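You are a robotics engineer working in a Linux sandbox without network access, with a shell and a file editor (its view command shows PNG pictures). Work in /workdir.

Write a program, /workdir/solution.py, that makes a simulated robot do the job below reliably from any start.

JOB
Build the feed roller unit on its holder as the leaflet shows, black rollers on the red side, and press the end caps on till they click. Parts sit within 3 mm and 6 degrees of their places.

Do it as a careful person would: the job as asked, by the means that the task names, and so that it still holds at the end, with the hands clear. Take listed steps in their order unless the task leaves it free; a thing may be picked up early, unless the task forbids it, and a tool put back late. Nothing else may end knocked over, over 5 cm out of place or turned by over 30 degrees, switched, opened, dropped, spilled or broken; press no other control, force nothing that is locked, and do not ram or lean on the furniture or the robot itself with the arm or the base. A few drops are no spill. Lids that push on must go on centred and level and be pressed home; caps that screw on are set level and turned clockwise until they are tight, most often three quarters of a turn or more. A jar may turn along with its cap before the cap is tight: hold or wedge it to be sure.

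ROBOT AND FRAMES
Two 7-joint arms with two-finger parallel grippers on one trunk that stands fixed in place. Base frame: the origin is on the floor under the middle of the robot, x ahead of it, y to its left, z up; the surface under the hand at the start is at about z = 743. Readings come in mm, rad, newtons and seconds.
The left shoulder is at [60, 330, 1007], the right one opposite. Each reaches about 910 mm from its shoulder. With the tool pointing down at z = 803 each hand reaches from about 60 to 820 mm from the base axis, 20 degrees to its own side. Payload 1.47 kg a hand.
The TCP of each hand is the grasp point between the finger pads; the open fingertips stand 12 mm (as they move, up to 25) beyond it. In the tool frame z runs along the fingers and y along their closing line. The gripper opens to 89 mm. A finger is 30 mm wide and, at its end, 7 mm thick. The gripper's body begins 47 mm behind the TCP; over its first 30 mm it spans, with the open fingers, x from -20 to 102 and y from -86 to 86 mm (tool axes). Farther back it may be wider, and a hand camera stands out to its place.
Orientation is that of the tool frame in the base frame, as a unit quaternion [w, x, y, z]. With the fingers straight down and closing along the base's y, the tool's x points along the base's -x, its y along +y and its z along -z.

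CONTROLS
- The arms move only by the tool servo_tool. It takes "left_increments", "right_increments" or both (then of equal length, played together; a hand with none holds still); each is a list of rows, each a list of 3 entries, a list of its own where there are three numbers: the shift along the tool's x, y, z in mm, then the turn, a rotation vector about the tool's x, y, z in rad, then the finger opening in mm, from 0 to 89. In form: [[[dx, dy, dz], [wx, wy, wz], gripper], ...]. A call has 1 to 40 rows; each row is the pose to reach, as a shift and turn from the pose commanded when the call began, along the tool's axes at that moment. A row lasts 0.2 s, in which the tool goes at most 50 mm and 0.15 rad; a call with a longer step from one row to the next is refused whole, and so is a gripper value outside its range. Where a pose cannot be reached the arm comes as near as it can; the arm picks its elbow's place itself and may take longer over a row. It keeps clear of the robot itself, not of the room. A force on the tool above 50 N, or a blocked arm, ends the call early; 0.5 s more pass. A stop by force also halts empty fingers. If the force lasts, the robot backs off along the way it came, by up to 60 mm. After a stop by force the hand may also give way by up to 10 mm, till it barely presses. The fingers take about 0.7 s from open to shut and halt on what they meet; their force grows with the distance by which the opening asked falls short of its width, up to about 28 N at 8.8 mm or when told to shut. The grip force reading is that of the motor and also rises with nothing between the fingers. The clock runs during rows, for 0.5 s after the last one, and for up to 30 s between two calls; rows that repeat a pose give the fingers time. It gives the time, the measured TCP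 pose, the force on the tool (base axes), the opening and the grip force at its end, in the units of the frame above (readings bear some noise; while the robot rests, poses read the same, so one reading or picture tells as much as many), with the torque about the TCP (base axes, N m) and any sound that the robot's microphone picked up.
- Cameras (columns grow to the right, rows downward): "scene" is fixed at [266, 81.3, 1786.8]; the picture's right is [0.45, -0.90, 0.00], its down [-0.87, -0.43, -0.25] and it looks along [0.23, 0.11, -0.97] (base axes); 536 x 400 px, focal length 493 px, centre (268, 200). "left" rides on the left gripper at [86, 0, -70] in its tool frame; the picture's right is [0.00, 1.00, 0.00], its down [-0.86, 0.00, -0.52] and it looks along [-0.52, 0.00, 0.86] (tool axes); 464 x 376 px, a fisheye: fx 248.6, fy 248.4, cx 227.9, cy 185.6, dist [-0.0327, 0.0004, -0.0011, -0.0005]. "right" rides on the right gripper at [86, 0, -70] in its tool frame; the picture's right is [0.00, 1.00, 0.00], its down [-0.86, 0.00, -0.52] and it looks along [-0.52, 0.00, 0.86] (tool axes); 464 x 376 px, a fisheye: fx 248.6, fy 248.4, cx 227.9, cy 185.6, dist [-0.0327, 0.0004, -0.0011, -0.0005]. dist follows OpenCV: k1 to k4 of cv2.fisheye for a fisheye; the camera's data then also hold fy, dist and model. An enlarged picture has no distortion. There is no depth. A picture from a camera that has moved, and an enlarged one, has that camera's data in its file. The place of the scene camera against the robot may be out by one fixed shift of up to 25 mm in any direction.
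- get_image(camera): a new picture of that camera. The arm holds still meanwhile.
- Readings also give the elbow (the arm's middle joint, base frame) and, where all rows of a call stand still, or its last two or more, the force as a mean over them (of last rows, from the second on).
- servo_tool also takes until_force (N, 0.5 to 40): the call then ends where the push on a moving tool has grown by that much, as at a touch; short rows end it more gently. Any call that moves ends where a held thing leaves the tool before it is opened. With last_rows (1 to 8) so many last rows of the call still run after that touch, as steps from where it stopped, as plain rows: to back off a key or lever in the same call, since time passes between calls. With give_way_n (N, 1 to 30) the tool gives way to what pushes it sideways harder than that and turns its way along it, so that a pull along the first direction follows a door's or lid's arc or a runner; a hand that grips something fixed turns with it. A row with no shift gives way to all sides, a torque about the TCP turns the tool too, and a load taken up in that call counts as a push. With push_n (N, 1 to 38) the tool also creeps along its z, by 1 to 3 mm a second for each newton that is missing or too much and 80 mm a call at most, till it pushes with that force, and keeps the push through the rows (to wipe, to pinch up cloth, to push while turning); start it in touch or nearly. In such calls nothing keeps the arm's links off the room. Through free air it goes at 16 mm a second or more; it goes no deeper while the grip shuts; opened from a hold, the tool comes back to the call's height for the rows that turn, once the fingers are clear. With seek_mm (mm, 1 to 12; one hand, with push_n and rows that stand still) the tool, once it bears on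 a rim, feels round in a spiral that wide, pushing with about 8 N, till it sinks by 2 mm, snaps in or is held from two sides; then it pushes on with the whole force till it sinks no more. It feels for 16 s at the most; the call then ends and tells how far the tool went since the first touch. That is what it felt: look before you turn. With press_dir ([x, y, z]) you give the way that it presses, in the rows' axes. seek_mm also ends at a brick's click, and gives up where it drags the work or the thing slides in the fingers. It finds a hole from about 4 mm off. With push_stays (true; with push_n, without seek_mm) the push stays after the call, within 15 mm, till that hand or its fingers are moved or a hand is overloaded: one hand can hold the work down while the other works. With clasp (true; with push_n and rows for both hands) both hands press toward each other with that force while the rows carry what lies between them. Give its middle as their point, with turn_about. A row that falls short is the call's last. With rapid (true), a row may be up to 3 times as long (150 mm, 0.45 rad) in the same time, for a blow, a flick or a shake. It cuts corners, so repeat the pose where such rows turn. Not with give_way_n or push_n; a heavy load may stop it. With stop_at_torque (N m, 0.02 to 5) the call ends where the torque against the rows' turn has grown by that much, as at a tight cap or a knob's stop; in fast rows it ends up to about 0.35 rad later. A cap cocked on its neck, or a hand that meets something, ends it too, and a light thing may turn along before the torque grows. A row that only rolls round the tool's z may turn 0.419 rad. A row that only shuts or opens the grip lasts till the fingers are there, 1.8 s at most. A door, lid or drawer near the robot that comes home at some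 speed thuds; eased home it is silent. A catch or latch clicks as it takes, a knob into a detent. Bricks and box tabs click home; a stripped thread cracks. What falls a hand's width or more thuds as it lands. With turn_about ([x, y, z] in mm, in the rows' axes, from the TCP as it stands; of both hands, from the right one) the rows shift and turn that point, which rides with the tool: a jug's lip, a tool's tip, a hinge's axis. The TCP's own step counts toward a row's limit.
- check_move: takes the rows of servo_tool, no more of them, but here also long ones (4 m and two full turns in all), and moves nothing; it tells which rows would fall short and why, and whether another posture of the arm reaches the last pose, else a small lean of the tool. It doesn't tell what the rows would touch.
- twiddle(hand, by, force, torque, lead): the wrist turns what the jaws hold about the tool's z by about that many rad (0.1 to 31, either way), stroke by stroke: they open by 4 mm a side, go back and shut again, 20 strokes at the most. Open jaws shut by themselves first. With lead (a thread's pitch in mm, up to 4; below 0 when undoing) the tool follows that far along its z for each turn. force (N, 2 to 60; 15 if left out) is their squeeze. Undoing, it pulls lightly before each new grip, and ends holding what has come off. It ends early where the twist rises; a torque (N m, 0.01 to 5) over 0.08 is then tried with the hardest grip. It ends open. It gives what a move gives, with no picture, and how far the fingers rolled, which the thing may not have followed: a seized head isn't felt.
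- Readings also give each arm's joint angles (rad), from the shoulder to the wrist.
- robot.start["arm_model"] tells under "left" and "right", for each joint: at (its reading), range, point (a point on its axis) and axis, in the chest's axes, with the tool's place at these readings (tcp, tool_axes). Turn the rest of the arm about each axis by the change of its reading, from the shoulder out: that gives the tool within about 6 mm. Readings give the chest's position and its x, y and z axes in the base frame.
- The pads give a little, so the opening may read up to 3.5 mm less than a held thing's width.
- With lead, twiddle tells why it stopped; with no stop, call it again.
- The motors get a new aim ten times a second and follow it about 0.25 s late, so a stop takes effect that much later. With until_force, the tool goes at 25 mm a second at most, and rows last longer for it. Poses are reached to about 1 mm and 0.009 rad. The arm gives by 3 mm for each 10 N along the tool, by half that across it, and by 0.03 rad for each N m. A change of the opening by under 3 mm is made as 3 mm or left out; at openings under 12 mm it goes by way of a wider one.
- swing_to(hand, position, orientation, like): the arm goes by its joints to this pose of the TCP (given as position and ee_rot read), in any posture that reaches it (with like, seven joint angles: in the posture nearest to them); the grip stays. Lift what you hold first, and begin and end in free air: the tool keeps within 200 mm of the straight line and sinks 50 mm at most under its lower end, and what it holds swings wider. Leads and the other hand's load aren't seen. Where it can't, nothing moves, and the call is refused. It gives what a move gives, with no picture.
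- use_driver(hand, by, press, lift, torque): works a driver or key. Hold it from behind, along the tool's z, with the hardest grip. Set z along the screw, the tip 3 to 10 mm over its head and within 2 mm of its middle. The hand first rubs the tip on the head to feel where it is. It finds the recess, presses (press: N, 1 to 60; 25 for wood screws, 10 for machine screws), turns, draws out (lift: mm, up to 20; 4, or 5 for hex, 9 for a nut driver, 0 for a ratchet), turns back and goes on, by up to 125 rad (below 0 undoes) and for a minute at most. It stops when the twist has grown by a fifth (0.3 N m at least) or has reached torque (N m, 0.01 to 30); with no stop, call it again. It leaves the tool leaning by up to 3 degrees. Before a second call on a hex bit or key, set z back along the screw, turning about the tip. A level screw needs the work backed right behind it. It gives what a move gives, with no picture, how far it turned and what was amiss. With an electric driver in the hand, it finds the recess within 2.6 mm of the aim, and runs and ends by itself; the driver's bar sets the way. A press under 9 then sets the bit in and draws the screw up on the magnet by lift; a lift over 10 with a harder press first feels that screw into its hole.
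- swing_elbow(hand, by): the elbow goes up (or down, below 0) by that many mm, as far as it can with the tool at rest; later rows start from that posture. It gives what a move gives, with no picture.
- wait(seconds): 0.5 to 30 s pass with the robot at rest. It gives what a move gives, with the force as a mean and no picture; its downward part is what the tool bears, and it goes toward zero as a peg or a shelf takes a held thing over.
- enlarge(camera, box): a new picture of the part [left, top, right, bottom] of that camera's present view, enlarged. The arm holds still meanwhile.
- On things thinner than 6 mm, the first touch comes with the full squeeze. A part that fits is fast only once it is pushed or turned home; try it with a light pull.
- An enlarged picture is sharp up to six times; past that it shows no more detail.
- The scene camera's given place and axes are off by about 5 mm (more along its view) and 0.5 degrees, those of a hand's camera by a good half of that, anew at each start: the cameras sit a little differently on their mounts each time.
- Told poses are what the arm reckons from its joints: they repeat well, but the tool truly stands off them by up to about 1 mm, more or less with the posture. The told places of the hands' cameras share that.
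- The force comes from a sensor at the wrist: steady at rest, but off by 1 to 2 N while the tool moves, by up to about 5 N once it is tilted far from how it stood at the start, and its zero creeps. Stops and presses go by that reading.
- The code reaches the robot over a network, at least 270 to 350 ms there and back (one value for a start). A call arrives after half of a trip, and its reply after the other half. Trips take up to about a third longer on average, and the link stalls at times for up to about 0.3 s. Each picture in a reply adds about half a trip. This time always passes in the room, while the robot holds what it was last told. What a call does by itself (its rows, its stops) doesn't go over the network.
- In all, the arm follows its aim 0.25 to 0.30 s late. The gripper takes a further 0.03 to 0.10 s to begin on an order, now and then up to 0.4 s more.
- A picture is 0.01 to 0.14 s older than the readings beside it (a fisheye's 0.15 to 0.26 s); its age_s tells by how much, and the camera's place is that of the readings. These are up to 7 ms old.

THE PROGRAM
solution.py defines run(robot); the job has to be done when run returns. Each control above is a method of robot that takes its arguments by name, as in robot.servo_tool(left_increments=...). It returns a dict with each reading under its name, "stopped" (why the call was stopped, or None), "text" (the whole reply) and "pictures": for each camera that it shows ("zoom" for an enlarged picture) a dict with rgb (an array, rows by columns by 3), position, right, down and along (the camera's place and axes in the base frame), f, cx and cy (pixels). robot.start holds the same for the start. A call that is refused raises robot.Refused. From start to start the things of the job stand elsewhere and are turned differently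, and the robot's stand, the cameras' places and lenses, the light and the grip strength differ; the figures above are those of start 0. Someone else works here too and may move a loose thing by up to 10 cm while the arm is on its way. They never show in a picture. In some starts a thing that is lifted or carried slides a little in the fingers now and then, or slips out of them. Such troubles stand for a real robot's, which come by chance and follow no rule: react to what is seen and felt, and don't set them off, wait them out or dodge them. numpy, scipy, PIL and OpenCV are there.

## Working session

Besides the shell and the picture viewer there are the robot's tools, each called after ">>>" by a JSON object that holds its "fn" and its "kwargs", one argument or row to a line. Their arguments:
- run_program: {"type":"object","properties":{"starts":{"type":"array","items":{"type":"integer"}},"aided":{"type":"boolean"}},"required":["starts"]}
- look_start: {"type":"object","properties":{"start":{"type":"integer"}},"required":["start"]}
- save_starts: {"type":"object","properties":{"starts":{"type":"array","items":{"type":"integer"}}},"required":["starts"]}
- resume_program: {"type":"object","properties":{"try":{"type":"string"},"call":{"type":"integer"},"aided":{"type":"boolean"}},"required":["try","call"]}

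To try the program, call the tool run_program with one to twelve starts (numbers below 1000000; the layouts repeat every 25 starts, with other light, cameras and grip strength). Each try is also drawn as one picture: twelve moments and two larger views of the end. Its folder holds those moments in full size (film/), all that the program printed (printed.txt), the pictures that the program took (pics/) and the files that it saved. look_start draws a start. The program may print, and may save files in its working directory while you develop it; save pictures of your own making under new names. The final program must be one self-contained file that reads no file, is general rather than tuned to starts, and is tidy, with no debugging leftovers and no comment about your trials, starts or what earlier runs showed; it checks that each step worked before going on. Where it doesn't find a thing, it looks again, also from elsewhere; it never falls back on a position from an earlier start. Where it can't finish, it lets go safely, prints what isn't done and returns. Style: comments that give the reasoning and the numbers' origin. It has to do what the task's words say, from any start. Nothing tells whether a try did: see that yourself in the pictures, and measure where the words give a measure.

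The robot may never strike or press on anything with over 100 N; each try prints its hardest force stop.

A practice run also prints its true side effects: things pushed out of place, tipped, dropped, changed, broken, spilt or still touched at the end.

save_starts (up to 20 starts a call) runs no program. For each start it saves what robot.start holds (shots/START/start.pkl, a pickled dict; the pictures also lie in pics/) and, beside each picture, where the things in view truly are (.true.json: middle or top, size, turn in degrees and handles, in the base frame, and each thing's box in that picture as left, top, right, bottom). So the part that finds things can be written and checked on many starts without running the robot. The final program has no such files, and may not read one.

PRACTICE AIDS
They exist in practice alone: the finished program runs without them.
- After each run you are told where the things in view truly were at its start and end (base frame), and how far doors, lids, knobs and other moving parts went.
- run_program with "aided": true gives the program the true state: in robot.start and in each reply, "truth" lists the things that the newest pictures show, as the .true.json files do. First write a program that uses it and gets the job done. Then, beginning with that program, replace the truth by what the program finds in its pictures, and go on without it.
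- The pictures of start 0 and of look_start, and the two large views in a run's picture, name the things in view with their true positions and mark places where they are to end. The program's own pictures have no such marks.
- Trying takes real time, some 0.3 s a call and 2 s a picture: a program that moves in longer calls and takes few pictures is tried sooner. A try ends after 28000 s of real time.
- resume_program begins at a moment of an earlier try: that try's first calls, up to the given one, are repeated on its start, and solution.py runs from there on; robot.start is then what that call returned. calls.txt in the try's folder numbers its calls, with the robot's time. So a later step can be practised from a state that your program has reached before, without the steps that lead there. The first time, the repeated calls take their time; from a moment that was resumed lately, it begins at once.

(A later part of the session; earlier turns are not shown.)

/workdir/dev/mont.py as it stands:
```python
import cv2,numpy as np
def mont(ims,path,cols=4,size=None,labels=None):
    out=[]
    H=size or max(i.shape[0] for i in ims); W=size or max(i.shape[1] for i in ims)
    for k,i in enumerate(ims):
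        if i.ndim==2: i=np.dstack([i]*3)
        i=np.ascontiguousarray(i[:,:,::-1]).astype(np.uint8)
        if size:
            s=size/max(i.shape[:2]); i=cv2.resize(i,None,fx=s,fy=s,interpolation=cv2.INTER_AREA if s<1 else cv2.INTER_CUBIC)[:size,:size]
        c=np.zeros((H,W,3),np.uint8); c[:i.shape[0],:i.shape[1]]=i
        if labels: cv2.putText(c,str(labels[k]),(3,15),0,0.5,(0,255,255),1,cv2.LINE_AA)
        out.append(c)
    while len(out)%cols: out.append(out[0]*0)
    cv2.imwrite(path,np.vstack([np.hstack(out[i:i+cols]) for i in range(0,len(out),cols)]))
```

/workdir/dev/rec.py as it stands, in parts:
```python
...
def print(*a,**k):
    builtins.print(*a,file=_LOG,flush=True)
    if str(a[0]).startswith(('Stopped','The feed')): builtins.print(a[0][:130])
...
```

>>> {"fn": "run_program", "kwargs": {
  "starts": [75,76,77,78,79,80,81,82,83,84,85,86]
}}

```text
start 75: the program ran to its end; ended at 1045 s after 548 calls; force stops 0; side effects: none; picture: runs/021_start75/film.png
truly, at the start (base frame, mm): roller shaft middle [529.0, 275.0, 822.0], turned -95.0 degrees; black pillar middle [525.0, 227.0, 798.0], turned -95.0 degrees; bearing plate middle [330.0, 158.0, 741.0], turned -80.0 degrees; short steel spacer middle [542.0, 385.0, 740.0], turned 103.0 degrees; black rubber roller middle [379.0, 410.0, 746.0], turned -98.0 degrees; short steel spacer middle [675.0, 40.0, 740.0], turned 62.0 degrees; black rubber roller middle [623.0, 311.0, 746.0], turned 162.0 degrees; long brass spacer middle [449.0, 304.0, 744.0], turned 10.0 degrees; yellow drive gear middle [439.0, 179.0, 741.0], turned 46.0 degrees; roller shaft middle [649.0, -124.0, 822.0], turned -90.0 degrees; black pillar middle [650.0, -76.0, 798.0], turned -90.0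 degrees; bearing plate middle [642.0, 189.0, 741.0], turned 133.0 degrees; short steel spacer middle [717.0, 75.0, 740.0], turned 19.0 degrees; white pinch roller middle [503.0, -21.0, 746.0], turned -53.0 degrees; short steel spacer middle [553.0, -116.0, 740.0], turned -70.0 degrees; white pinch roller middle [670.0, -200.0, 746.0], turned -123.0 degrees
truly, at the end (base frame, mm): roller shaft middle [554.0, 112.0, 816.0], turned -50.0 degrees; black pillar middle [551.0, 145.0, 815.0], turned -170.0 degrees; bearing plate middle [556.0, 92.0, 767.0], turned -84.0 degrees; short steel spacer middle [554.0, 112.0, 778.0], turned 63.0 degrees; black rubber roller middle [554.0, 112.0, 794.0], turned -172.0 degrees; short steel spacer middle [554.0, 112.0, 850.0], turned -15.0 degrees; black rubber roller middle [554.0, 112.0, 834.0], turned 117.0 degrees; long brass spacer middle [554.0, 112.0, 814.0], turned -17.0 degrees; yellow drive gear middle [555.0, 112.0, 874.0], turned -14.0 degrees; roller shaft middle [558.0, 72.0, 816.0], turned -96.0 degrees; black pillar middle [562.0, 38.0, 815.0], turned -15.0 degrees; bearing plate middle [557.0, 92.0, 862.0], turned 96.0 degrees; short steel spacer middle [558.0, 72.0, 850.0], turned 17.0 degrees; white pinch roller middle [558.0, 72.0, 794.0], turned -23.0 degrees; short steel spacer middle [558.0, 72.0, 778.0], turned -44.0 degrees; white pinch roller middle [558.0, 72.0, 834.0], turned 27.0 degrees
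Trying again, since the white roller is not where it was.
The feed roller unit is built, and both end caps clicked.

start 76: the program ran to its end; ended at 1262 s after 626 calls; force stops 0; side effects: none; picture: runs/021_start76/film.png
truly, at the start (base frame, mm): roller shaft middle [514.0, 297.0, 830.0], turned -86.0 degrees; black pillar middle [517.0, 249.0, 806.0], turned -86.0 degrees; bearing plate middle [398.0, 239.0, 749.0], turned 115.0 degrees; short steel spacer middle [455.0, 385.0, 748.0], turned 113.0 degrees; black rubber roller middle [404.0, 365.0, 754.0], turned -81.0 degrees; short steel spacer middle [724.0, 75.0, 748.0], turned 55.0 degrees; black rubber roller middle [691.0, 343.0, 754.0], turned -23.0 degrees; long brass spacer middle [604.0, 266.0, 752.0], turned -122.0 degrees; yellow drive gear middle [660.0, 209.0, 749.0], turned 117.0 degrees; roller shaft middle [653.0, -148.0, 830.0], turned -90.0 degrees; black pillar middle [653.0, -100.0, 806.0], turned -90.0 degrees; bearing plate middle [501.0, -30.0, 749.0], turned 121.0 degrees; short steel spacer middle [649.0, 125.0, 748.0], turned 168.0 degrees; white pinch roller middle [493.0, 90.0, 754.0], turned -136.0 degrees; short steel spacer middle [517.0, 189.0, 748.0], turned 142.0 degrees; white pinch roller middle [460.0, -250.0, 754.0], turned 82.0 degrees
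truly, at the end (base frame, mm): roller shaft middle [577.0, 83.0, 824.0], turned -51.0 degrees; black pillar middle [572.0, 117.0, 823.0], turned -160.0 degrees; bearing plate middle [581.0, 63.0, 775.0], turned 99.0 degrees; short steel spacer middle [577.0, 83.0, 786.0], turned 67.0 degrees; black rubber roller middle [577.0, 83.0, 802.0], turned -136.0 degrees; short steel spacer middle [577.0, 83.0, 858.0], turned 84.0 degrees; black rubber roller middle [577.0, 83.0, 842.0], turned -67.0 degrees; long brass spacer middle [584.0, 44.0, 822.0], turned -154.0 degrees; yellow drive gear middle [577.0, 83.0, 882.0], turned 87.0 degrees; roller shaft middle [584.0, 44.0, 824.0], turned -92.0 degrees; black pillar middle [589.0, 10.0, 823.0], turned -28.0 degrees; bearing plate middle [580.0, 63.0, 870.0], turned 99.0 degrees; short steel spacer middle [584.0, 44.0, 786.0], turned 123.0 degrees; white pinch roller middle [584.0, 44.0, 842.0], turned 105.0 degrees; short steel spacer middle [584.0, 44.0, 858.0], turned -7.0 degrees; white pinch roller middle [584.0, 44.0, 802.0], turned 127.0 degrees
Trying again, since the left hand was stopped on its way (stopped in row 18 (left hand): the held thing left the tool; the commanded pose is now the measured one).
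Trying again, since the left hand was stopped on its way (stopped in row 13 (left hand): the held thing left the tool; the commanded pose is now the measured one).
The feed roller unit is built, and both end caps clicked.

start 77: the program ran to its end; ended at 1119 s after 560 calls; force stops 0; side effects: none; picture: runs/021_start77/film.png
truly, at the start (base frame, mm): roller shaft middle [811.0, 18.0, 831.0], turned -97.0 degrees; black pillar middle [805.0, -29.0, 807.0], turned -97.0 degrees; bearing plate middle [521.0, -49.0, 751.0], turned -22.0 degrees; short steel spacer middle [711.0, 65.0, 750.0], turned -66.0 degrees; black rubber roller middle [586.0, 93.0, 756.0], turned 92.0 degrees; short steel spacer middle [465.0, -124.0, 750.0], turned 141.0 degrees; black rubber roller middle [651.0, 174.0, 756.0], turned -178.0 degrees; long brass spacer middle [557.0, 42.0, 754.0], turned -36.0 degrees; yellow drive gear middle [650.0, 64.0, 751.0], turned -76.0 degrees; roller shaft middle [712.0, -265.0, 831.0], turned -70.0 degrees; black pillar middle [696.0, -219.0, 807.0], turned -70.0 degrees; bearing plate middle [537.0, -172.0, 751.0], turned 56.0 degrees; short steel spacer middle [747.0, -412.0, 750.0], turned 7.0 degrees; white pinch roller middle [435.0, -265.0, 756.0], turned -91.0 degrees; short steel spacer middle [730.0, -8.0, 750.0], turned -16.0 degrees; white pinch roller middle [599.0, -282.0, 756.0], turned 92.0 degrees
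truly, at the end (base frame, mm): roller shaft middle [679.0, -115.0, 825.0], turned -83.0 degrees; black pillar middle [676.0, -149.0, 824.0], turned -52.0 degrees; bearing plate middle [680.0, -94.0, 871.0], turned 86.0 degrees; short steel spacer middle [679.0, -115.0, 859.0], turned -82.0 degrees; black rubber roller middle [681.0, -75.0, 803.0], turned 125.0 degrees; short steel spacer middle [681.0, -75.0, 787.0], turned 80.0 degrees; black rubber roller middle [681.0, -75.0, 843.0], turned 153.0 degrees; long brass spacer middle [679.0, -115.0, 823.0], turned -37.0 degrees; yellow drive gear middle [681.0, -75.0, 883.0], turned -77.0 degrees; roller shaft middle [681.0, -75.0, 825.0], turned 6.0 degrees; black pillar middle [684.0, -41.0, 824.0], turned 20.0 degrees; bearing plate middle [680.0, -95.0, 777.0], turned 86.0 degrees; short steel spacer middle [681.0, -75.0, 859.0], turned 66.0 degrees; white pinch roller middle [679.0, -115.0, 803.0], turned -57.0 degrees; short steel spacer middle [679.0, -115.0, 788.0], turned -16.0 degrees; white pinch roller middle [679.0, -115.0, 843.0], turned -178.0 degrees
Trying again, since the right hand was stopped on its way (stopped in row 1 (right hand): the held thing left the tool; the commanded pose is now the measured one).
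The feed roller unit is built, and both end caps clicked.

start 78: the program ran to its end; ended at 1153 s after 552 calls; force stops 0; side effects: none; picture: runs/021_start78/film.png
truly, at the start (base frame, mm): roller shaft middle [609.0, 364.0, 833.0], turned -47.0 degrees; black pillar middle [642.0, 329.0, 810.0], turned -47.0 degrees; bearing plate middle [505.0, 205.0, 753.0], turned -133.0 degrees; short steel spacer middle [789.0, -33.0, 752.0], turned 33.0 degrees; black rubber roller middle [672.0, 123.0, 758.0], turned -22.0 degrees; short steel spacer middle [765.0, 218.0, 752.0], turned -160.0 degrees; black rubber roller middle [651.0, 189.0, 758.0], turned 17.0 degrees; long brass spacer middle [546.0, 78.0, 756.0], turned 81.0 degrees; yellow drive gear middle [529.0, 448.0, 753.0], turned -42.0 degrees; roller shaft middle [679.0, -112.0, 833.0], turned -80.0 degrees; black pillar middle [671.0, -65.0, 810.0], turned -80.0 degrees; bearing plate middle [463.0, 30.0, 753.0], turned -111.0 degrees; short steel spacer middle [713.0, -3.0, 752.0], turned -83.0 degrees; white pinch roller middle [681.0, -183.0, 758.0], turned 31.0 degrees; short steel spacer middle [365.0, 146.0, 752.0], turned 97.0 degrees; white pinch roller middle [593.0, -223.0, 758.0], turned 15.0 degrees
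truly, at the end (base frame, mm): roller shaft middle [595.0, 118.0, 828.0], turned -47.0 degrees; black pillar middle [590.0, 152.0, 827.0], turned -121.0 degrees; bearing plate middle [599.0, 99.0, 779.0], turned 99.0 degrees; short steel spacer middle [602.0, 79.0, 862.0], turned 48.0 degrees; black rubber roller middle [596.0, 119.0, 846.0], turned -82.0 degrees; short steel spacer middle [602.0, 79.0, 790.0], turned -160.0 degrees; black rubber roller middle [595.0, 119.0, 806.0], turned -88.0 degrees; long brass spacer middle [595.0, 119.0, 826.0], turned 36.0 degrees; yellow drive gear middle [596.0, 118.0, 886.0], turned -87.0 degrees; roller shaft middle [602.0, 79.0, 827.0], turned -92.0 degrees; black pillar middle [607.0, 46.0, 827.0], turned -5.0 degrees; bearing plate middle [599.0, 99.0, 874.0], turned -81.0 degrees; short steel spacer middle [596.0, 119.0, 862.0], turned -24.0 degrees; white pinch roller middle [602.0, 79.0, 846.0], turned 46.0 degrees; short steel spacer middle [595.0, 119.0, 790.0], turned 99.0 degrees; white pinch roller middle [602.0, 79.0, 806.0], turned 62.0 degrees
The feed roller unit is built, and both end caps clicked.

start 79: the program ran to its end; ended at 1359 s after 699 calls; force stops 0; side effects: none; picture: runs/021_start79/film.png
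truly, at the start (base frame, mm): roller shaft middle [778.0, -112.0, 819.0], turned -105.0 degrees; black pillar middle [766.0, -159.0, 795.0], turned -105.0 degrees; bearing plate middle [533.0, -132.0, 739.0], turned -92.0 degrees; short steel spacer middle [571.0, -196.0, 738.0], turned -143.0 degrees; black rubber roller middle [574.0, 24.0, 744.0], turned 172.0 degrees; short steel spacer middle [707.0, 80.0, 738.0], turned -61.0 degrees; black rubber roller middle [610.0, -119.0, 744.0], turned 5.0 degrees; long brass spacer middle [820.0, -31.0, 742.0], turned 112.0 degrees; yellow drive gear middle [595.0, 95.0, 739.0], turned -159.0 degrees; roller shaft middle [695.0, -427.0, 819.0], turned -111.0 degrees; black pillar middle [712.0, -382.0, 795.0], turned -111.0 degrees; bearing plate middle [463.0, -346.0, 739.0], turned 67.0 degrees; short steel spacer middle [747.0, -205.0, 738.0], turned -101.0 degrees; white pinch roller middle [719.0, -263.0, 744.0], turned 178.0 degrees; short steel spacer middle [688.0, -315.0, 738.0], turned 147.0 degrees; white pinch roller middle [457.0, -474.0, 744.0], turned -67.0 degrees
truly, at the end (base frame, mm): roller shaft middle [659.0, -212.0, 813.0], turned -116.0 degrees; black pillar middle [766.0, -159.0, 795.0], turned -105.0 degrees; bearing plate middle [533.0, -132.0, 739.0], turned -92.0 degrees; short steel spacer middle [659.0, -212.0, 776.0], turned -82.0 degrees; black rubber roller middle [670.0, -173.0, 792.0], turned 143.0 degrees; short steel spacer middle [670.0, -173.0, 847.0], turned -45.0 degrees; black rubber roller middle [669.0, -173.0, 831.0], turned 65.0 degrees; long brass spacer middle [659.0, -212.0, 811.0], turned 82.0 degrees; yellow drive gear middle [595.0, 95.0, 739.0], turned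 -159.0 degrees; roller shaft middle [670.0, -173.0, 813.0], turned -139.0 degrees; black pillar middle [712.0, -382.0, 795.0], turned -111.0 degrees; bearing plate middle [665.0, -192.0, 765.0], turned 75.0 degrees; white pinch roller middle [659.0, -212.0, 831.0], turned -92.0 degrees; short steel spacer middle [670.0, -173.0, 776.0], turned 102.0 degrees; white pinch roller middle [659.0, -212.0, 791.0], turned -7.0 degrees; long brass spacer middle [670.0, -173.0, 811.0], turned 83.0 degrees
Trying again, since the right hand was stopped on its way (stopped in row 29 (right hand): the held thing left the tool; the commanded pose is now the measured one).
Stopped: no short steel spacer is to be seen. Not done: step 8: short steel spacer on the plain side; step 9: pillar on the red side; step 9: pillar on the plain side; step 10: bearing plate; step 11: yellow gear on the red side; step 11: blue wheel on the plain side; step 12: end cap on the red side; step 12: end cap on the plain side

start 80: the program ran to its end; ended at 1151 s after 574 calls; force stops 0; side effects: none; picture: runs/021_start80/film.png
truly, at the start (base frame, mm): roller shaft middle [720.0, 151.0, 823.0], turned -110.0 degrees; black pillar middle [704.0, 106.0, 799.0], turned -110.0 degrees; bearing plate middle [560.0, -264.0, 743.0], turned -25.0 degrees; short steel spacer middle [782.0, -93.0, 742.0], turned 61.0 degrees; black rubber roller middle [568.0, 134.0, 748.0], turned -64.0 degrees; short steel spacer middle [567.0, -202.0, 742.0], turned 40.0 degrees; black rubber roller middle [494.0, 106.0, 748.0], turned 44.0 degrees; long brass spacer middle [591.0, 51.0, 746.0], turned 90.0 degrees; yellow drive gear middle [499.0, 10.0, 743.0], turned -68.0 degrees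; roller shaft middle [676.0, -358.0, 823.0], turned -109.0 degrees; black pillar middle [692.0, -312.0, 799.0], turned -109.0 degrees; bearing plate middle [540.0, -106.0, 743.0], turned 99.0 degrees; short steel spacer middle [711.0, -431.0, 742.0], turned -121.0 degrees; white pinch roller middle [438.0, -210.0, 748.0], turned -140.0 degrees; short steel spacer middle [585.0, -327.0, 742.0], turned 2.0 degrees; white pinch roller middle [643.0, -431.0, 748.0], turned 46.0 degrees
truly, at the end (base frame, mm): roller shaft middle [618.0, -128.0, 817.0], turned -141.0 degrees; black pillar middle [615.0, -162.0, 816.0], turned -65.0 degrees; bearing plate middle [619.0, -108.0, 769.0], turned 86.0 degrees; short steel spacer middle [621.0, -88.0, 780.0], turned 63.0 degrees; black rubber roller middle [621.0, -88.0, 836.0], turned -49.0 degrees; short steel spacer middle [618.0, -128.0, 852.0], turned -66.0 degrees; black rubber roller middle [621.0, -88.0, 796.0], turned 44.0 degrees; long brass spacer middle [618.0, -128.0, 816.0], turned 77.0 degrees; yellow drive gear middle [621.0, -88.0, 876.0], turned -24.0 degrees; roller shaft middle [621.0, -88.0, 817.0], turned -126.0 degrees; black pillar middle [623.0, -54.0, 816.0], turned -34.0 degrees; bearing plate middle [619.0, -108.0, 864.0], turned 86.0 degrees; short steel spacer middle [621.0, -88.0, 852.0], turned -43.0 degrees; white pinch roller middle [618.0, -128.0, 796.0], turned -111.0 degrees; short steel spacer middle [618.0, -128.0, 780.0], turned 65.0 degrees; white pinch roller middle [618.0, -128.0, 836.0], turned 92.0 degrees
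The feed roller unit is built, and both end caps clicked.

start 81: the program ran to its end; ended at 1115 s after 570 calls; force stops 0; side effects: none; picture: runs/021_start81/film.png
truly, at the start (base frame, mm): roller shaft middle [700.0, 377.0, 820.0], turned -80.0 degrees; black pillar middle [708.0, 329.0, 796.0], turned -80.0 degrees; bearing plate middle [486.0, 194.0, 740.0], turned 3.0 degrees; short steel spacer middle [612.0, -74.0, 739.0], turned 93.0 degrees; black rubber roller middle [764.0, 442.0, 745.0], turned 68.0 degrees; short steel spacer middle [761.0, 120.0, 739.0], turned 100.0 degrees; black rubber roller middle [579.0, 370.0, 745.0], turned 5.0 degrees; long brass spacer middle [635.0, 441.0, 743.0], turned -34.0 degrees; yellow drive gear middle [746.0, 200.0, 740.0], turned -52.0 degrees; roller shaft middle [745.0, -55.0, 820.0], turned -72.0 degrees; black pillar middle [730.0, -9.0, 796.0], turned -72.0 degrees; bearing plate middle [482.0, 31.0, 740.0], turned -107.0 degrees; short steel spacer middle [606.0, -164.0, 739.0], turned 159.0 degrees; white pinch roller middle [692.0, 138.0, 745.0], turned 19.0 degrees; short steel spacer middle [533.0, -50.0, 739.0], turned -145.0 degrees; white pinch roller middle [843.0, -77.0, 745.0], turned -59.0 degrees
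truly, at the end (base frame, mm): roller shaft middle [622.0, 157.0, 814.0], turned -42.0 degrees; black pillar middle [614.0, 190.0, 813.0], turned -155.0 degrees; bearing plate middle [627.0, 137.0, 766.0], turned -77.0 degrees; short steel spacer middle [631.0, 118.0, 777.0], turned 103.0 degrees; black rubber roller middle [622.0, 157.0, 832.0], turned 25.0 degrees; short steel spacer middle [622.0, 157.0, 848.0], turned 86.0 degrees; black rubber roller middle [622.0, 157.0, 792.0], turned -53.0 degrees; long brass spacer middle [622.0, 157.0, 812.0], turned -65.0 degrees; yellow drive gear middle [622.0, 157.0, 872.0], turned -68.0 degrees; roller shaft middle [631.0, 118.0, 814.0], turned -63.0 degrees; black pillar middle [639.0, 85.0, 813.0], turned -116.0 degrees; bearing plate middle [627.0, 137.0, 860.0], turned -77.0 degrees; short steel spacer middle [631.0, 118.0, 848.0], turned 159.0 degrees; white pinch roller middle [631.0, 118.0, 792.0], turned -39.0 degrees; short steel spacer middle [622.0, 157.0, 777.0], turned -145.0 degrees; white pinch roller middle [631.0, 118.0, 832.0], turned 17.0 degrees
Trying again, since the bearing plate is not where it was.
The feed roller unit is built, and both end caps clicked.

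start 82: the program ran to its end; ended at 1113 s after 548 calls; force stops 0; side effects: none; picture: runs/021_start82/film.png
truly, at the start (base frame, mm): roller shaft middle [745.0, 242.0, 826.0], turned -87.0 degrees; black pillar middle [748.0, 194.0, 802.0], turned -87.0 degrees; bearing plate middle [768.0, 70.0, 745.0], turned 137.0 degrees; short steel spacer middle [543.0, -150.0, 744.0], turned -109.0 degrees; black rubber roller middle [669.0, 337.0, 750.0], turned -54.0 degrees; short steel spacer middle [569.0, 91.0, 744.0], turned 29.0 degrees; black rubber roller middle [611.0, 268.0, 750.0], turned -105.0 degrees; long brass spacer middle [496.0, 109.0, 748.0], turned -133.0 degrees; yellow drive gear middle [406.0, 333.0, 745.0], turned 170.0 degrees; roller shaft middle [719.0, -181.0, 826.0], turned -86.0 degrees; black pillar middle [716.0, -134.0, 802.0], turned -86.0 degrees; bearing plate middle [474.0, -18.0, 745.0], turned -76.0 degrees; short steel spacer middle [520.0, -14.0, 744.0], turned 29.0 degrees; white pinch roller middle [492.0, -177.0, 750.0], turned 135.0 degrees; short steel spacer middle [610.0, 186.0, 744.0], turned -144.0 degrees; white pinch roller middle [649.0, -76.0, 750.0], turned -85.0 degrees
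truly, at the end (base frame, mm): roller shaft middle [646.0, 82.0, 820.0], turned -93.0 degrees; black pillar middle [640.0, 116.0, 819.0], turned -162.0 degrees; bearing plate middle [649.0, 63.0, 866.0], turned 99.0 degrees; short steel spacer middle [645.0, 82.0, 854.0], turned -93.0 degrees; black rubber roller middle [645.0, 82.0, 838.0], turned -99.0 degrees; short steel spacer middle [652.0, 43.0, 854.0], turned -62.0 degrees; black rubber roller middle [646.0, 82.0, 798.0], turned -149.0 degrees; long brass spacer middle [646.0, 82.0, 818.0], turned -146.0 degrees; yellow drive gear middle [645.0, 82.0, 878.0], turned 140.0 degrees; roller shaft middle [652.0, 43.0, 820.0], turned -96.0 degrees; black pillar middle [657.0, 9.0, 819.0], turned -11.0 degrees; bearing plate middle [649.0, 63.0, 771.0], turned -81.0 degrees; short steel spacer middle [646.0, 82.0, 782.0], turned 61.0 degrees; white pinch roller middle [652.0, 43.0, 798.0], turned 90.0 degrees; short steel spacer middle [651.0, 43.0, 782.0], turned -138.0 degrees; white pinch roller middle [652.0, 43.0, 838.0], turned -100.0 degrees
The feed roller unit is built, and both end caps clicked.

start 83: the program ran to its end; ended at 1069 s after 535 calls; force stops 0; side effects: none; picture: runs/021_start83/film.png
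truly, at the start (base frame, mm): roller shaft middle [726.0, 48.0, 829.0], turned -96.0 degrees; black pillar middle [721.0, 0.0, 805.0], turned -96.0 degrees; bearing plate middle [605.0, 56.0, 749.0], turned 178.0 degrees; short steel spacer middle [558.0, 155.0, 748.0], turned -56.0 degrees; black rubber roller middle [696.0, -73.0, 754.0], turned -154.0 degrees; short steel spacer middle [653.0, -191.0, 748.0], turned 159.0 degrees; black rubber roller middle [463.0, -122.0, 754.0], turned 40.0 degrees; long brass spacer middle [468.0, -284.0, 752.0], turned 69.0 degrees; yellow drive gear middle [469.0, 122.0, 749.0], turned -180.0 degrees; roller shaft middle [626.0, -410.0, 829.0], turned -85.0 degrees; black pillar middle [622.0, -362.0, 805.0], turned -85.0 degrees; bearing plate middle [695.0, -244.0, 749.0], turned -93.0 degrees; short steel spacer middle [524.0, -99.0, 748.0], turned 155.0 degrees; white pinch roller middle [506.0, -213.0, 754.0], turned -25.0 degrees; short steel spacer middle [372.0, -394.0, 748.0], turned -7.0 degrees; white pinch roller middle [487.0, -432.0, 754.0], turned -14.0 degrees
truly, at the end (base frame, mm): roller shaft middle [579.0, -180.0, 823.0], turned -95.0 degrees; black pillar middle [572.0, -214.0, 822.0], turned -51.0 degrees; bearing plate middle [583.0, -160.0, 775.0], turned -101.0 degrees; short steel spacer middle [586.0, -141.0, 858.0], turned -56.0 degrees; black rubber roller middle [586.0, -140.0, 842.0], turned 145.0 degrees; short steel spacer middle [579.0, -180.0, 786.0], turned -152.0 degrees; black rubber roller middle [586.0, -141.0, 802.0], turned 57.0 degrees; long brass spacer middle [586.0, -141.0, 822.0], turned 104.0 degrees; yellow drive gear middle [586.0, -141.0, 881.0], turned 166.0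 degrees; roller shaft middle [586.0, -141.0, 823.0], turned -7.0 degrees; black pillar middle [593.0, -107.0, 822.0], turned 5.0 degrees; bearing plate middle [583.0, -160.0, 869.0], turned -101.0 degrees; short steel spacer middle [579.0, -180.0, 858.0], turned -174.0 degrees; white pinch roller middle [579.0, -180.0, 842.0], turned 64.0 degrees; short steel spacer middle [586.0, -141.0, 786.0], turned 42.0 degrees; white pinch roller middle [579.0, -180.0, 802.0], turned 90.0 degrees
The feed roller unit is built, and both end caps clicked.

start 84: the program ran to its end; ended at 1181 s after 576 calls; force stops 0; side effects: none; picture: runs/021_start84/film.png
truly, at the start (base frame, mm): roller shaft middle [535.0, 87.0, 829.0], turned -111.0 degrees; black pillar middle [518.0, 42.0, 805.0], turned -111.0 degrees; bearing plate middle [433.0, -36.0, 749.0], turned -107.0 degrees; short steel spacer middle [686.0, -278.0, 748.0], turned 102.0 degrees; black rubber roller middle [567.0, 160.0, 754.0], turned -170.0 degrees; short steel spacer middle [676.0, -13.0, 748.0], turned 162.0 degrees; black rubber roller middle [652.0, 128.0, 754.0], turned 156.0 degrees; long brass spacer middle [496.0, 158.0, 752.0], turned 44.0 degrees; yellow drive gear middle [684.0, -95.0, 749.0], turned 122.0 degrees; roller shaft middle [606.0, -312.0, 829.0], turned -95.0 degrees; black pillar middle [610.0, -264.0, 805.0], turned -95.0 degrees; bearing plate middle [464.0, -275.0, 749.0], turned -121.0 degrees; short steel spacer middle [610.0, -392.0, 748.0], turned -79.0 degrees; white pinch roller middle [559.0, -393.0, 754.0], turned 86.0 degrees; short steel spacer middle [530.0, -331.0, 748.0], turned -97.0 degrees; white pinch roller middle [364.0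, -198.0, 754.0], turned -121.0 degrees
truly, at the end (base frame, mm): roller shaft middle [560.0, -104.0, 823.0], turned -95.0 degrees; black pillar middle [567.0, -30.0, 822.0], turned -170.0 degrees; bearing plate middle [562.0, -84.0, 869.0], turned -95.0 degrees; short steel spacer middle [564.0, -64.0, 857.0], turned 135.0 degrees; black rubber roller middle [564.0, -64.0, 802.0], turned 85.0 degrees; short steel spacer middle [560.0, -104.0, 857.0], turned 162.0 degrees; black rubber roller middle [564.0, -64.0, 841.0], turned 111.0 degrees; long brass spacer middle [564.0, -64.0, 821.0], turned 32.0 degrees; yellow drive gear middle [564.0, -64.0, 881.0], turned 122.0 degrees; roller shaft middle [564.0, -64.0, 823.0], turned -129.0 degrees; black pillar middle [558.0, -137.0, 822.0], turned -20.0 degrees; bearing plate middle [562.0, -84.0, 775.0], turned -95.0 degrees; short steel spacer middle [560.0, -104.0, 786.0], turned -32.0 degrees; white pinch roller middle [560.0, -104.0, 842.0], turned 149.0 degrees; short steel spacer middle [564.0, -64.0, 786.0], turned -41.0 degrees; white pinch roller middle [560.0, -104.0, 802.0], turned -152.0 degrees
Trying again, since the right hand was stopped on its way (stopped in row 12 (right hand): the held thing left the tool; the commanded pose is now the measured one).
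Trying again, since the blue wheel is not where it was.
The feed roller unit is built, and both end caps clicked.

start 85: the program ran to its end; ended at 1123 s after 564 calls; force stops 0; side effects: none; picture: runs/021_start85/film.png
truly, at the start (base frame, mm): roller shaft middle [726.0, 117.0, 833.0], turned -126.0 degrees; black pillar middle [698.0, 78.0, 809.0], turned -126.0 degrees; bearing plate middle [615.0, 169.0, 753.0], turned 102.0 degrees; short steel spacer middle [552.0, -112.0, 752.0], turned 7.0 degrees; black rubber roller middle [521.0, 180.0, 758.0], turned 169.0 degrees; short steel spacer middle [465.0, 26.0, 752.0], turned -26.0 degrees; black rubber roller middle [710.0, 277.0, 758.0], turned 108.0 degrees; long brass spacer middle [546.0, 11.0, 756.0], turned -113.0 degrees; yellow drive gear middle [541.0, 313.0, 753.0], turned -1.0 degrees; roller shaft middle [704.0, -250.0, 833.0], turned -97.0 degrees; black pillar middle [710.0, -202.0, 809.0], turned -97.0 degrees; bearing plate middle [500.0, -245.0, 753.0], turned -86.0 degrees; short steel spacer middle [588.0, 21.0, 752.0], turned 62.0 degrees; white pinch roller middle [638.0, -312.0, 758.0], turned 158.0 degrees; short steel spacer middle [435.0, -21.0, 752.0], turned 110.0 degrees; white pinch roller middle [441.0, -394.0, 758.0], turned 62.0 degrees
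truly, at the end (base frame, mm): roller shaft middle [632.0, -66.0, 827.0], turned -151.0 degrees; black pillar middle [630.0, -100.0, 826.0], turned -81.0 degrees; bearing plate middle [634.0, -46.0, 873.0], turned 85.0 degrees; short steel spacer middle [632.0, -66.0, 862.0], turned -101.0 degrees; black rubber roller middle [635.0, -26.0, 805.0], turned 139.0 degrees; short steel spacer middle [635.0, -26.0, 861.0], turned -12.0 degrees; black rubber roller middle [635.0, -26.0, 845.0], turned 64.0 degrees; long brass spacer middle [632.0, -66.0, 826.0], turned -86.0 degrees; yellow drive gear middle [636.0, -26.0, 885.0], turned -46.0 degrees; roller shaft middle [636.0, -26.0, 827.0], turned -128.0 degrees; black pillar middle [639.0, 8.0, 826.0], turned -37.0 degrees; bearing plate middle [634.0, -46.0, 779.0], turned -95.0 degrees; short steel spacer middle [632.0, -66.0, 790.0], turned 93.0 degrees; white pinch roller middle [632.0, -66.0, 846.0], turned -127.0 degrees; white pinch roller middle [632.0, -66.0, 806.0], turned 108.0 degrees; long brass spacer middle [635.0, -26.0, 825.0], turned 25.0 degrees
Trying again, since the right hand was stopped on its way (stopped in row 8 (right hand): the held thing left the tool; the commanded pose is now the measured one).
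The feed roller unit is built, and both end caps clicked.

start 86: the program ran to its end; ended at 1093 s after 555 calls; force stops 0; side effects: none; picture: runs/021_start86/film.png
truly, at the start (base frame, mm): roller shaft middle [736.0, 61.0, 823.0], turned -137.0 degrees; black pillar middle [701.0, 29.0, 800.0], turned -137.0 degrees; bearing plate middle [559.0, 35.0, 743.0], turned -13.0 degrees; short steel spacer middle [556.0, -128.0, 742.0], turned -95.0 degrees; black rubber roller middle [799.0, -155.0, 748.0], turned 37.0 degrees; short steel spacer middle [599.0, -46.0, 742.0], turned 7.0 degrees; black rubber roller middle [549.0, 102.0, 748.0], turned -29.0 degrees; long brass spacer middle [486.0, -144.0, 746.0], turned 108.0 degrees; yellow drive gear middle [677.0, 169.0, 743.0], turned -91.0 degrees; roller shaft middle [637.0, -373.0, 823.0], turned -101.0 degrees; black pillar middle [646.0, -326.0, 800.0], turned -101.0 degrees; bearing plate middle [502.0, -434.0, 743.0], turned -28.0 degrees; short steel spacer middle [589.0, -176.0, 742.0], turned 110.0 degrees; white pinch roller middle [776.0, -256.0, 748.0], turned 106.0 degrees; short steel spacer middle [713.0, -243.0, 742.0], turned 170.0 degrees; white pinch roller middle [531.0, -220.0, 748.0], turned -60.0 degrees
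truly, at the end (base frame, mm): roller shaft middle [653.0, -169.0, 817.0], turned 124.0 degrees; black pillar middle [645.0, -203.0, 817.0], turned -91.0 degrees; bearing plate middle [659.0, -150.0, 864.0], turned 76.0 degrees; short steel spacer middle [653.0, -169.0, 780.0], turned -97.0 degrees; black rubber roller middle [663.0, -131.0, 836.0], turned 107.0 degrees; short steel spacer middle [663.0, -131.0, 852.0], turned 52.0 degrees; black rubber roller middle [663.0, -131.0, 796.0], turned -73.0 degrees; long brass spacer middle [653.0, -169.0, 816.0], turned 112.0 degrees; yellow drive gear middle [664.0, -130.0, 876.0], turned -151.0 degrees; roller shaft middle [663.0, -131.0, 818.0], turned -118.0 degrees; black pillar middle [672.0, -98.0, 817.0], turned -41.0 degrees; bearing plate middle [658.0, -150.0, 769.0], turned 76.0 degrees; short steel spacer middle [663.0, -131.0, 780.0], turned 161.0 degrees; white pinch roller middle [653.0, -169.0, 836.0], turned 136.0 degrees; short steel spacer middle [653.0, -169.0, 852.0], turned -129.0 degrees; white pinch roller middle [653.0, -169.0, 796.0], turned -15.0 degrees
Trying again, since the black roller is not where it was.
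The feed roller unit is built, and both end caps clicked.
```

```bash
cd /workdir; grep -n -i -B2 -A6 "left the tool" runs/021_start79/calls.txt | cut -c1-260 | head -30; ls runs/021_start79/pics | wc -l; ls runs/021_start79/film; ls runs/021_start79/pics | tail -5; sed -n 1,3p runs/021_start79/calls.txt | cut -c1-200
```

```text
786
00_0s.png
01_44s.png
02_90s.png
03_150s.png
04_221s.png
05_312s.png
06_442s.png
07_619s.png
08_810s.png
09_999s.png
10_1178s.png
11_1359s.png
754_zoom.png
755_zoom.json
755_zoom.png
756_zoom.json
756_zoom.png
1 0.2 s get_image
2 0.8 s get_image
3 6.6 s servo_tool
```

View /workdir/runs/021_start79/film.png

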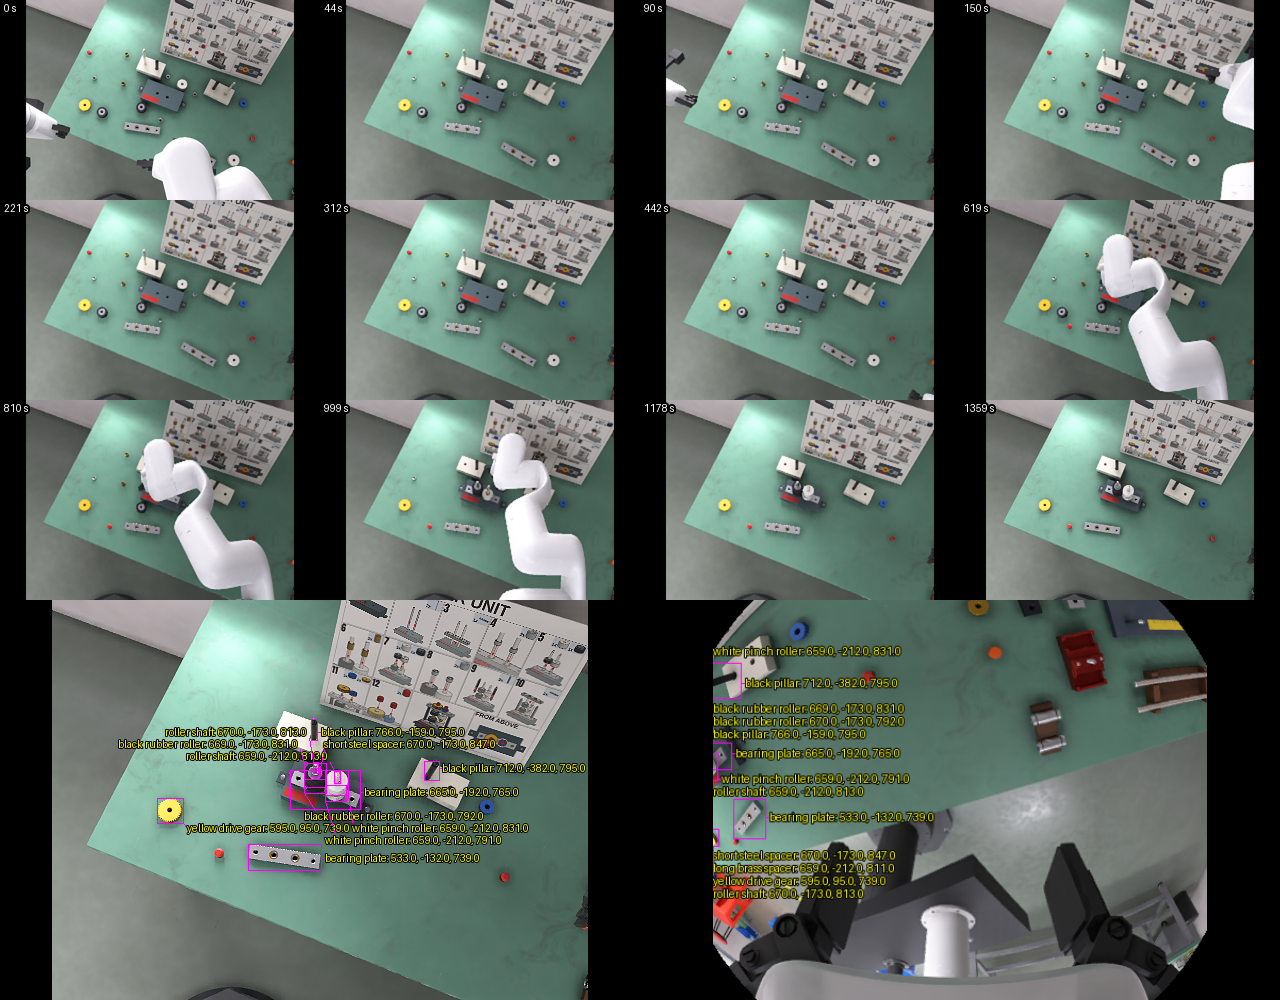

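```bash
cd /workdir && awk '{printf "%s:%s%s ", $1,$2,substr($4,1,1)}' runs/021_start79/calls.txt | tr ' ' '\n' | awk -F: '$1>=510 && $1<=570' | tr '\n' ' '; cat > dev/q.py <<'E'
from load import *
fs=sorted(glob.glob('/workdir/runs/021_start79/pics/*_zoom.png'),key=lambda f:int(f.split('/')[-1].split('_')[0]))
print(len(fs))
sel=fs[-132:-96]
mont([cv2.imread(f)[:,:,::-1] for f in sel],'/workdir/tmp/a.png',9,190,[f.split('/')[-1][:3] for f in sel])
E
cd dev && python3 q.py
```

```text
510:1027.4s 511:1029.5s 512:1032.1s 513:1032.4e 514:1036.8s 515:1037.1e 516:1039.2s 517:1039.6e 518:1040.9s 519:1043.5s 520:1045.2s 521:1046.5s 522:1051.7s 523:1052.1e 524:1052.6e 525:1053.3e 526:1055.6s 527:1056.9s 528:1060.4s 529:1062.5s 530:1064.5s 531:1066.0s 532:1067.9s 533:1070.7s 534:1071.0e 535:1075.2s 536:1075.6e 537:1076.1e 538:1076.6e 539:1077.1e 540:1081.3e 541:1084.3s 542:1084.6e 543:1085.2e 544:1085.7e 545:1086.2e 546:1095.5s 547:1095.9e 548:1096.4e 549:1097.0e 550:1097.5e 551:1105.6s 552:1109.5s 553:1109.8e 554:1110.4e 555:1110.9e 556:1111.5e 557:1116.8s 558:1117.2e 559:1117.7e 560:1118.3e 561:1118.8e 562:1125.5s 563:1128.2s 564:1128.6e 565:1129.1e 566:1129.7e 567:1130.2e 568:1135.5s 569:1135.8e 570:1136.4e 382
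```

View /workdir/tmp/a.png

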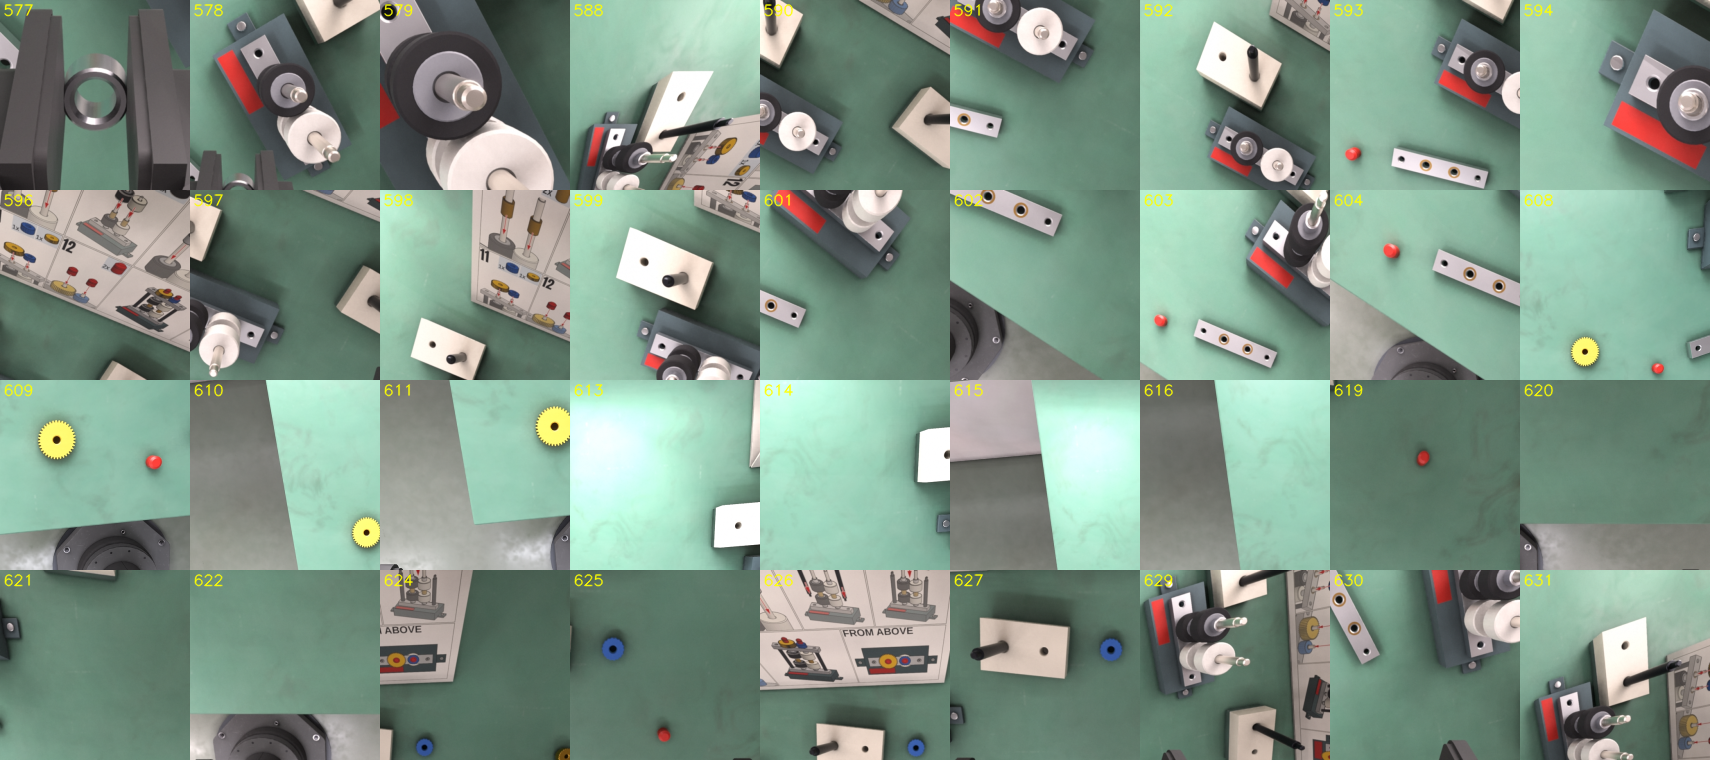

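```bash
cd /workdir && awk '{printf "%s:%s%s ", $1,$2,substr($4,1,1)}' runs/021_start79/calls.txt | tr ' ' '\n' | awk -F: '$1>=76 && $1<=112' | tr '\n' ' '; cat > dev/q.py <<'E'
from load import *
fs=sorted(glob.glob('/workdir/runs/021_start79/pics/*_zoom.png'),key=lambda f:int(f.split('/')[-1].split('_')[0]))
sel=fs[42:69]
for f in sel[:12]: print(f.split('/')[-1],np.round(json.load(open(f[:-3]+'json'))['position']))
mont([cv2.imread(f)[:,:,::-1] for f in sel],'/workdir/tmp/a.png',9,190,[f.split('/')[-1][:3] for f in sel])
E
cd dev && python3 q.py
```

```text
76:158.9s 77:159.2e 78:159.8e 79:160.4e 80:171.0s 81:171.3e 82:179.4s 83:179.8e 84:182.0s 85:182.3e 86:183.7s 87:186.4s 88:188.1s 89:189.4s 90:196.9s 91:198.6s 92:202.1s 93:202.5e 94:203.0e 95:203.5e 96:204.1e 97:208.0e 98:210.9s 99:211.3e 100:211.8e 101:212.3e 102:212.9e 103:220.9s 104:224.9s 105:225.2e 106:225.7e 107:226.3e 108:226.8e 109:229.8e 110:230.6e 111:231.3e 112:232.1e 103_zoom.png [ 747. -204. 1114.]
105_zoom.png [ 721. -299.  953.]
108_zoom.png [ 722. -299.  854.]
117_zoom.png [ 526.  -12. 1113.]
118_zoom.png [ 526.  -12. 1113.]
119_zoom.png [ 526.  -12. 1113.]
120_zoom.png [ 526.  -12. 1113.]
121_zoom.png [ 526.  -12. 1113.]
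124_zoom.png [ 538. -159. 1113.]
125_zoom.png [ 538. -159. 1113.]
126_zoom.png [ 538. -159. 1113.]
127_zoom.png [ 538. -159. 1113.]
```

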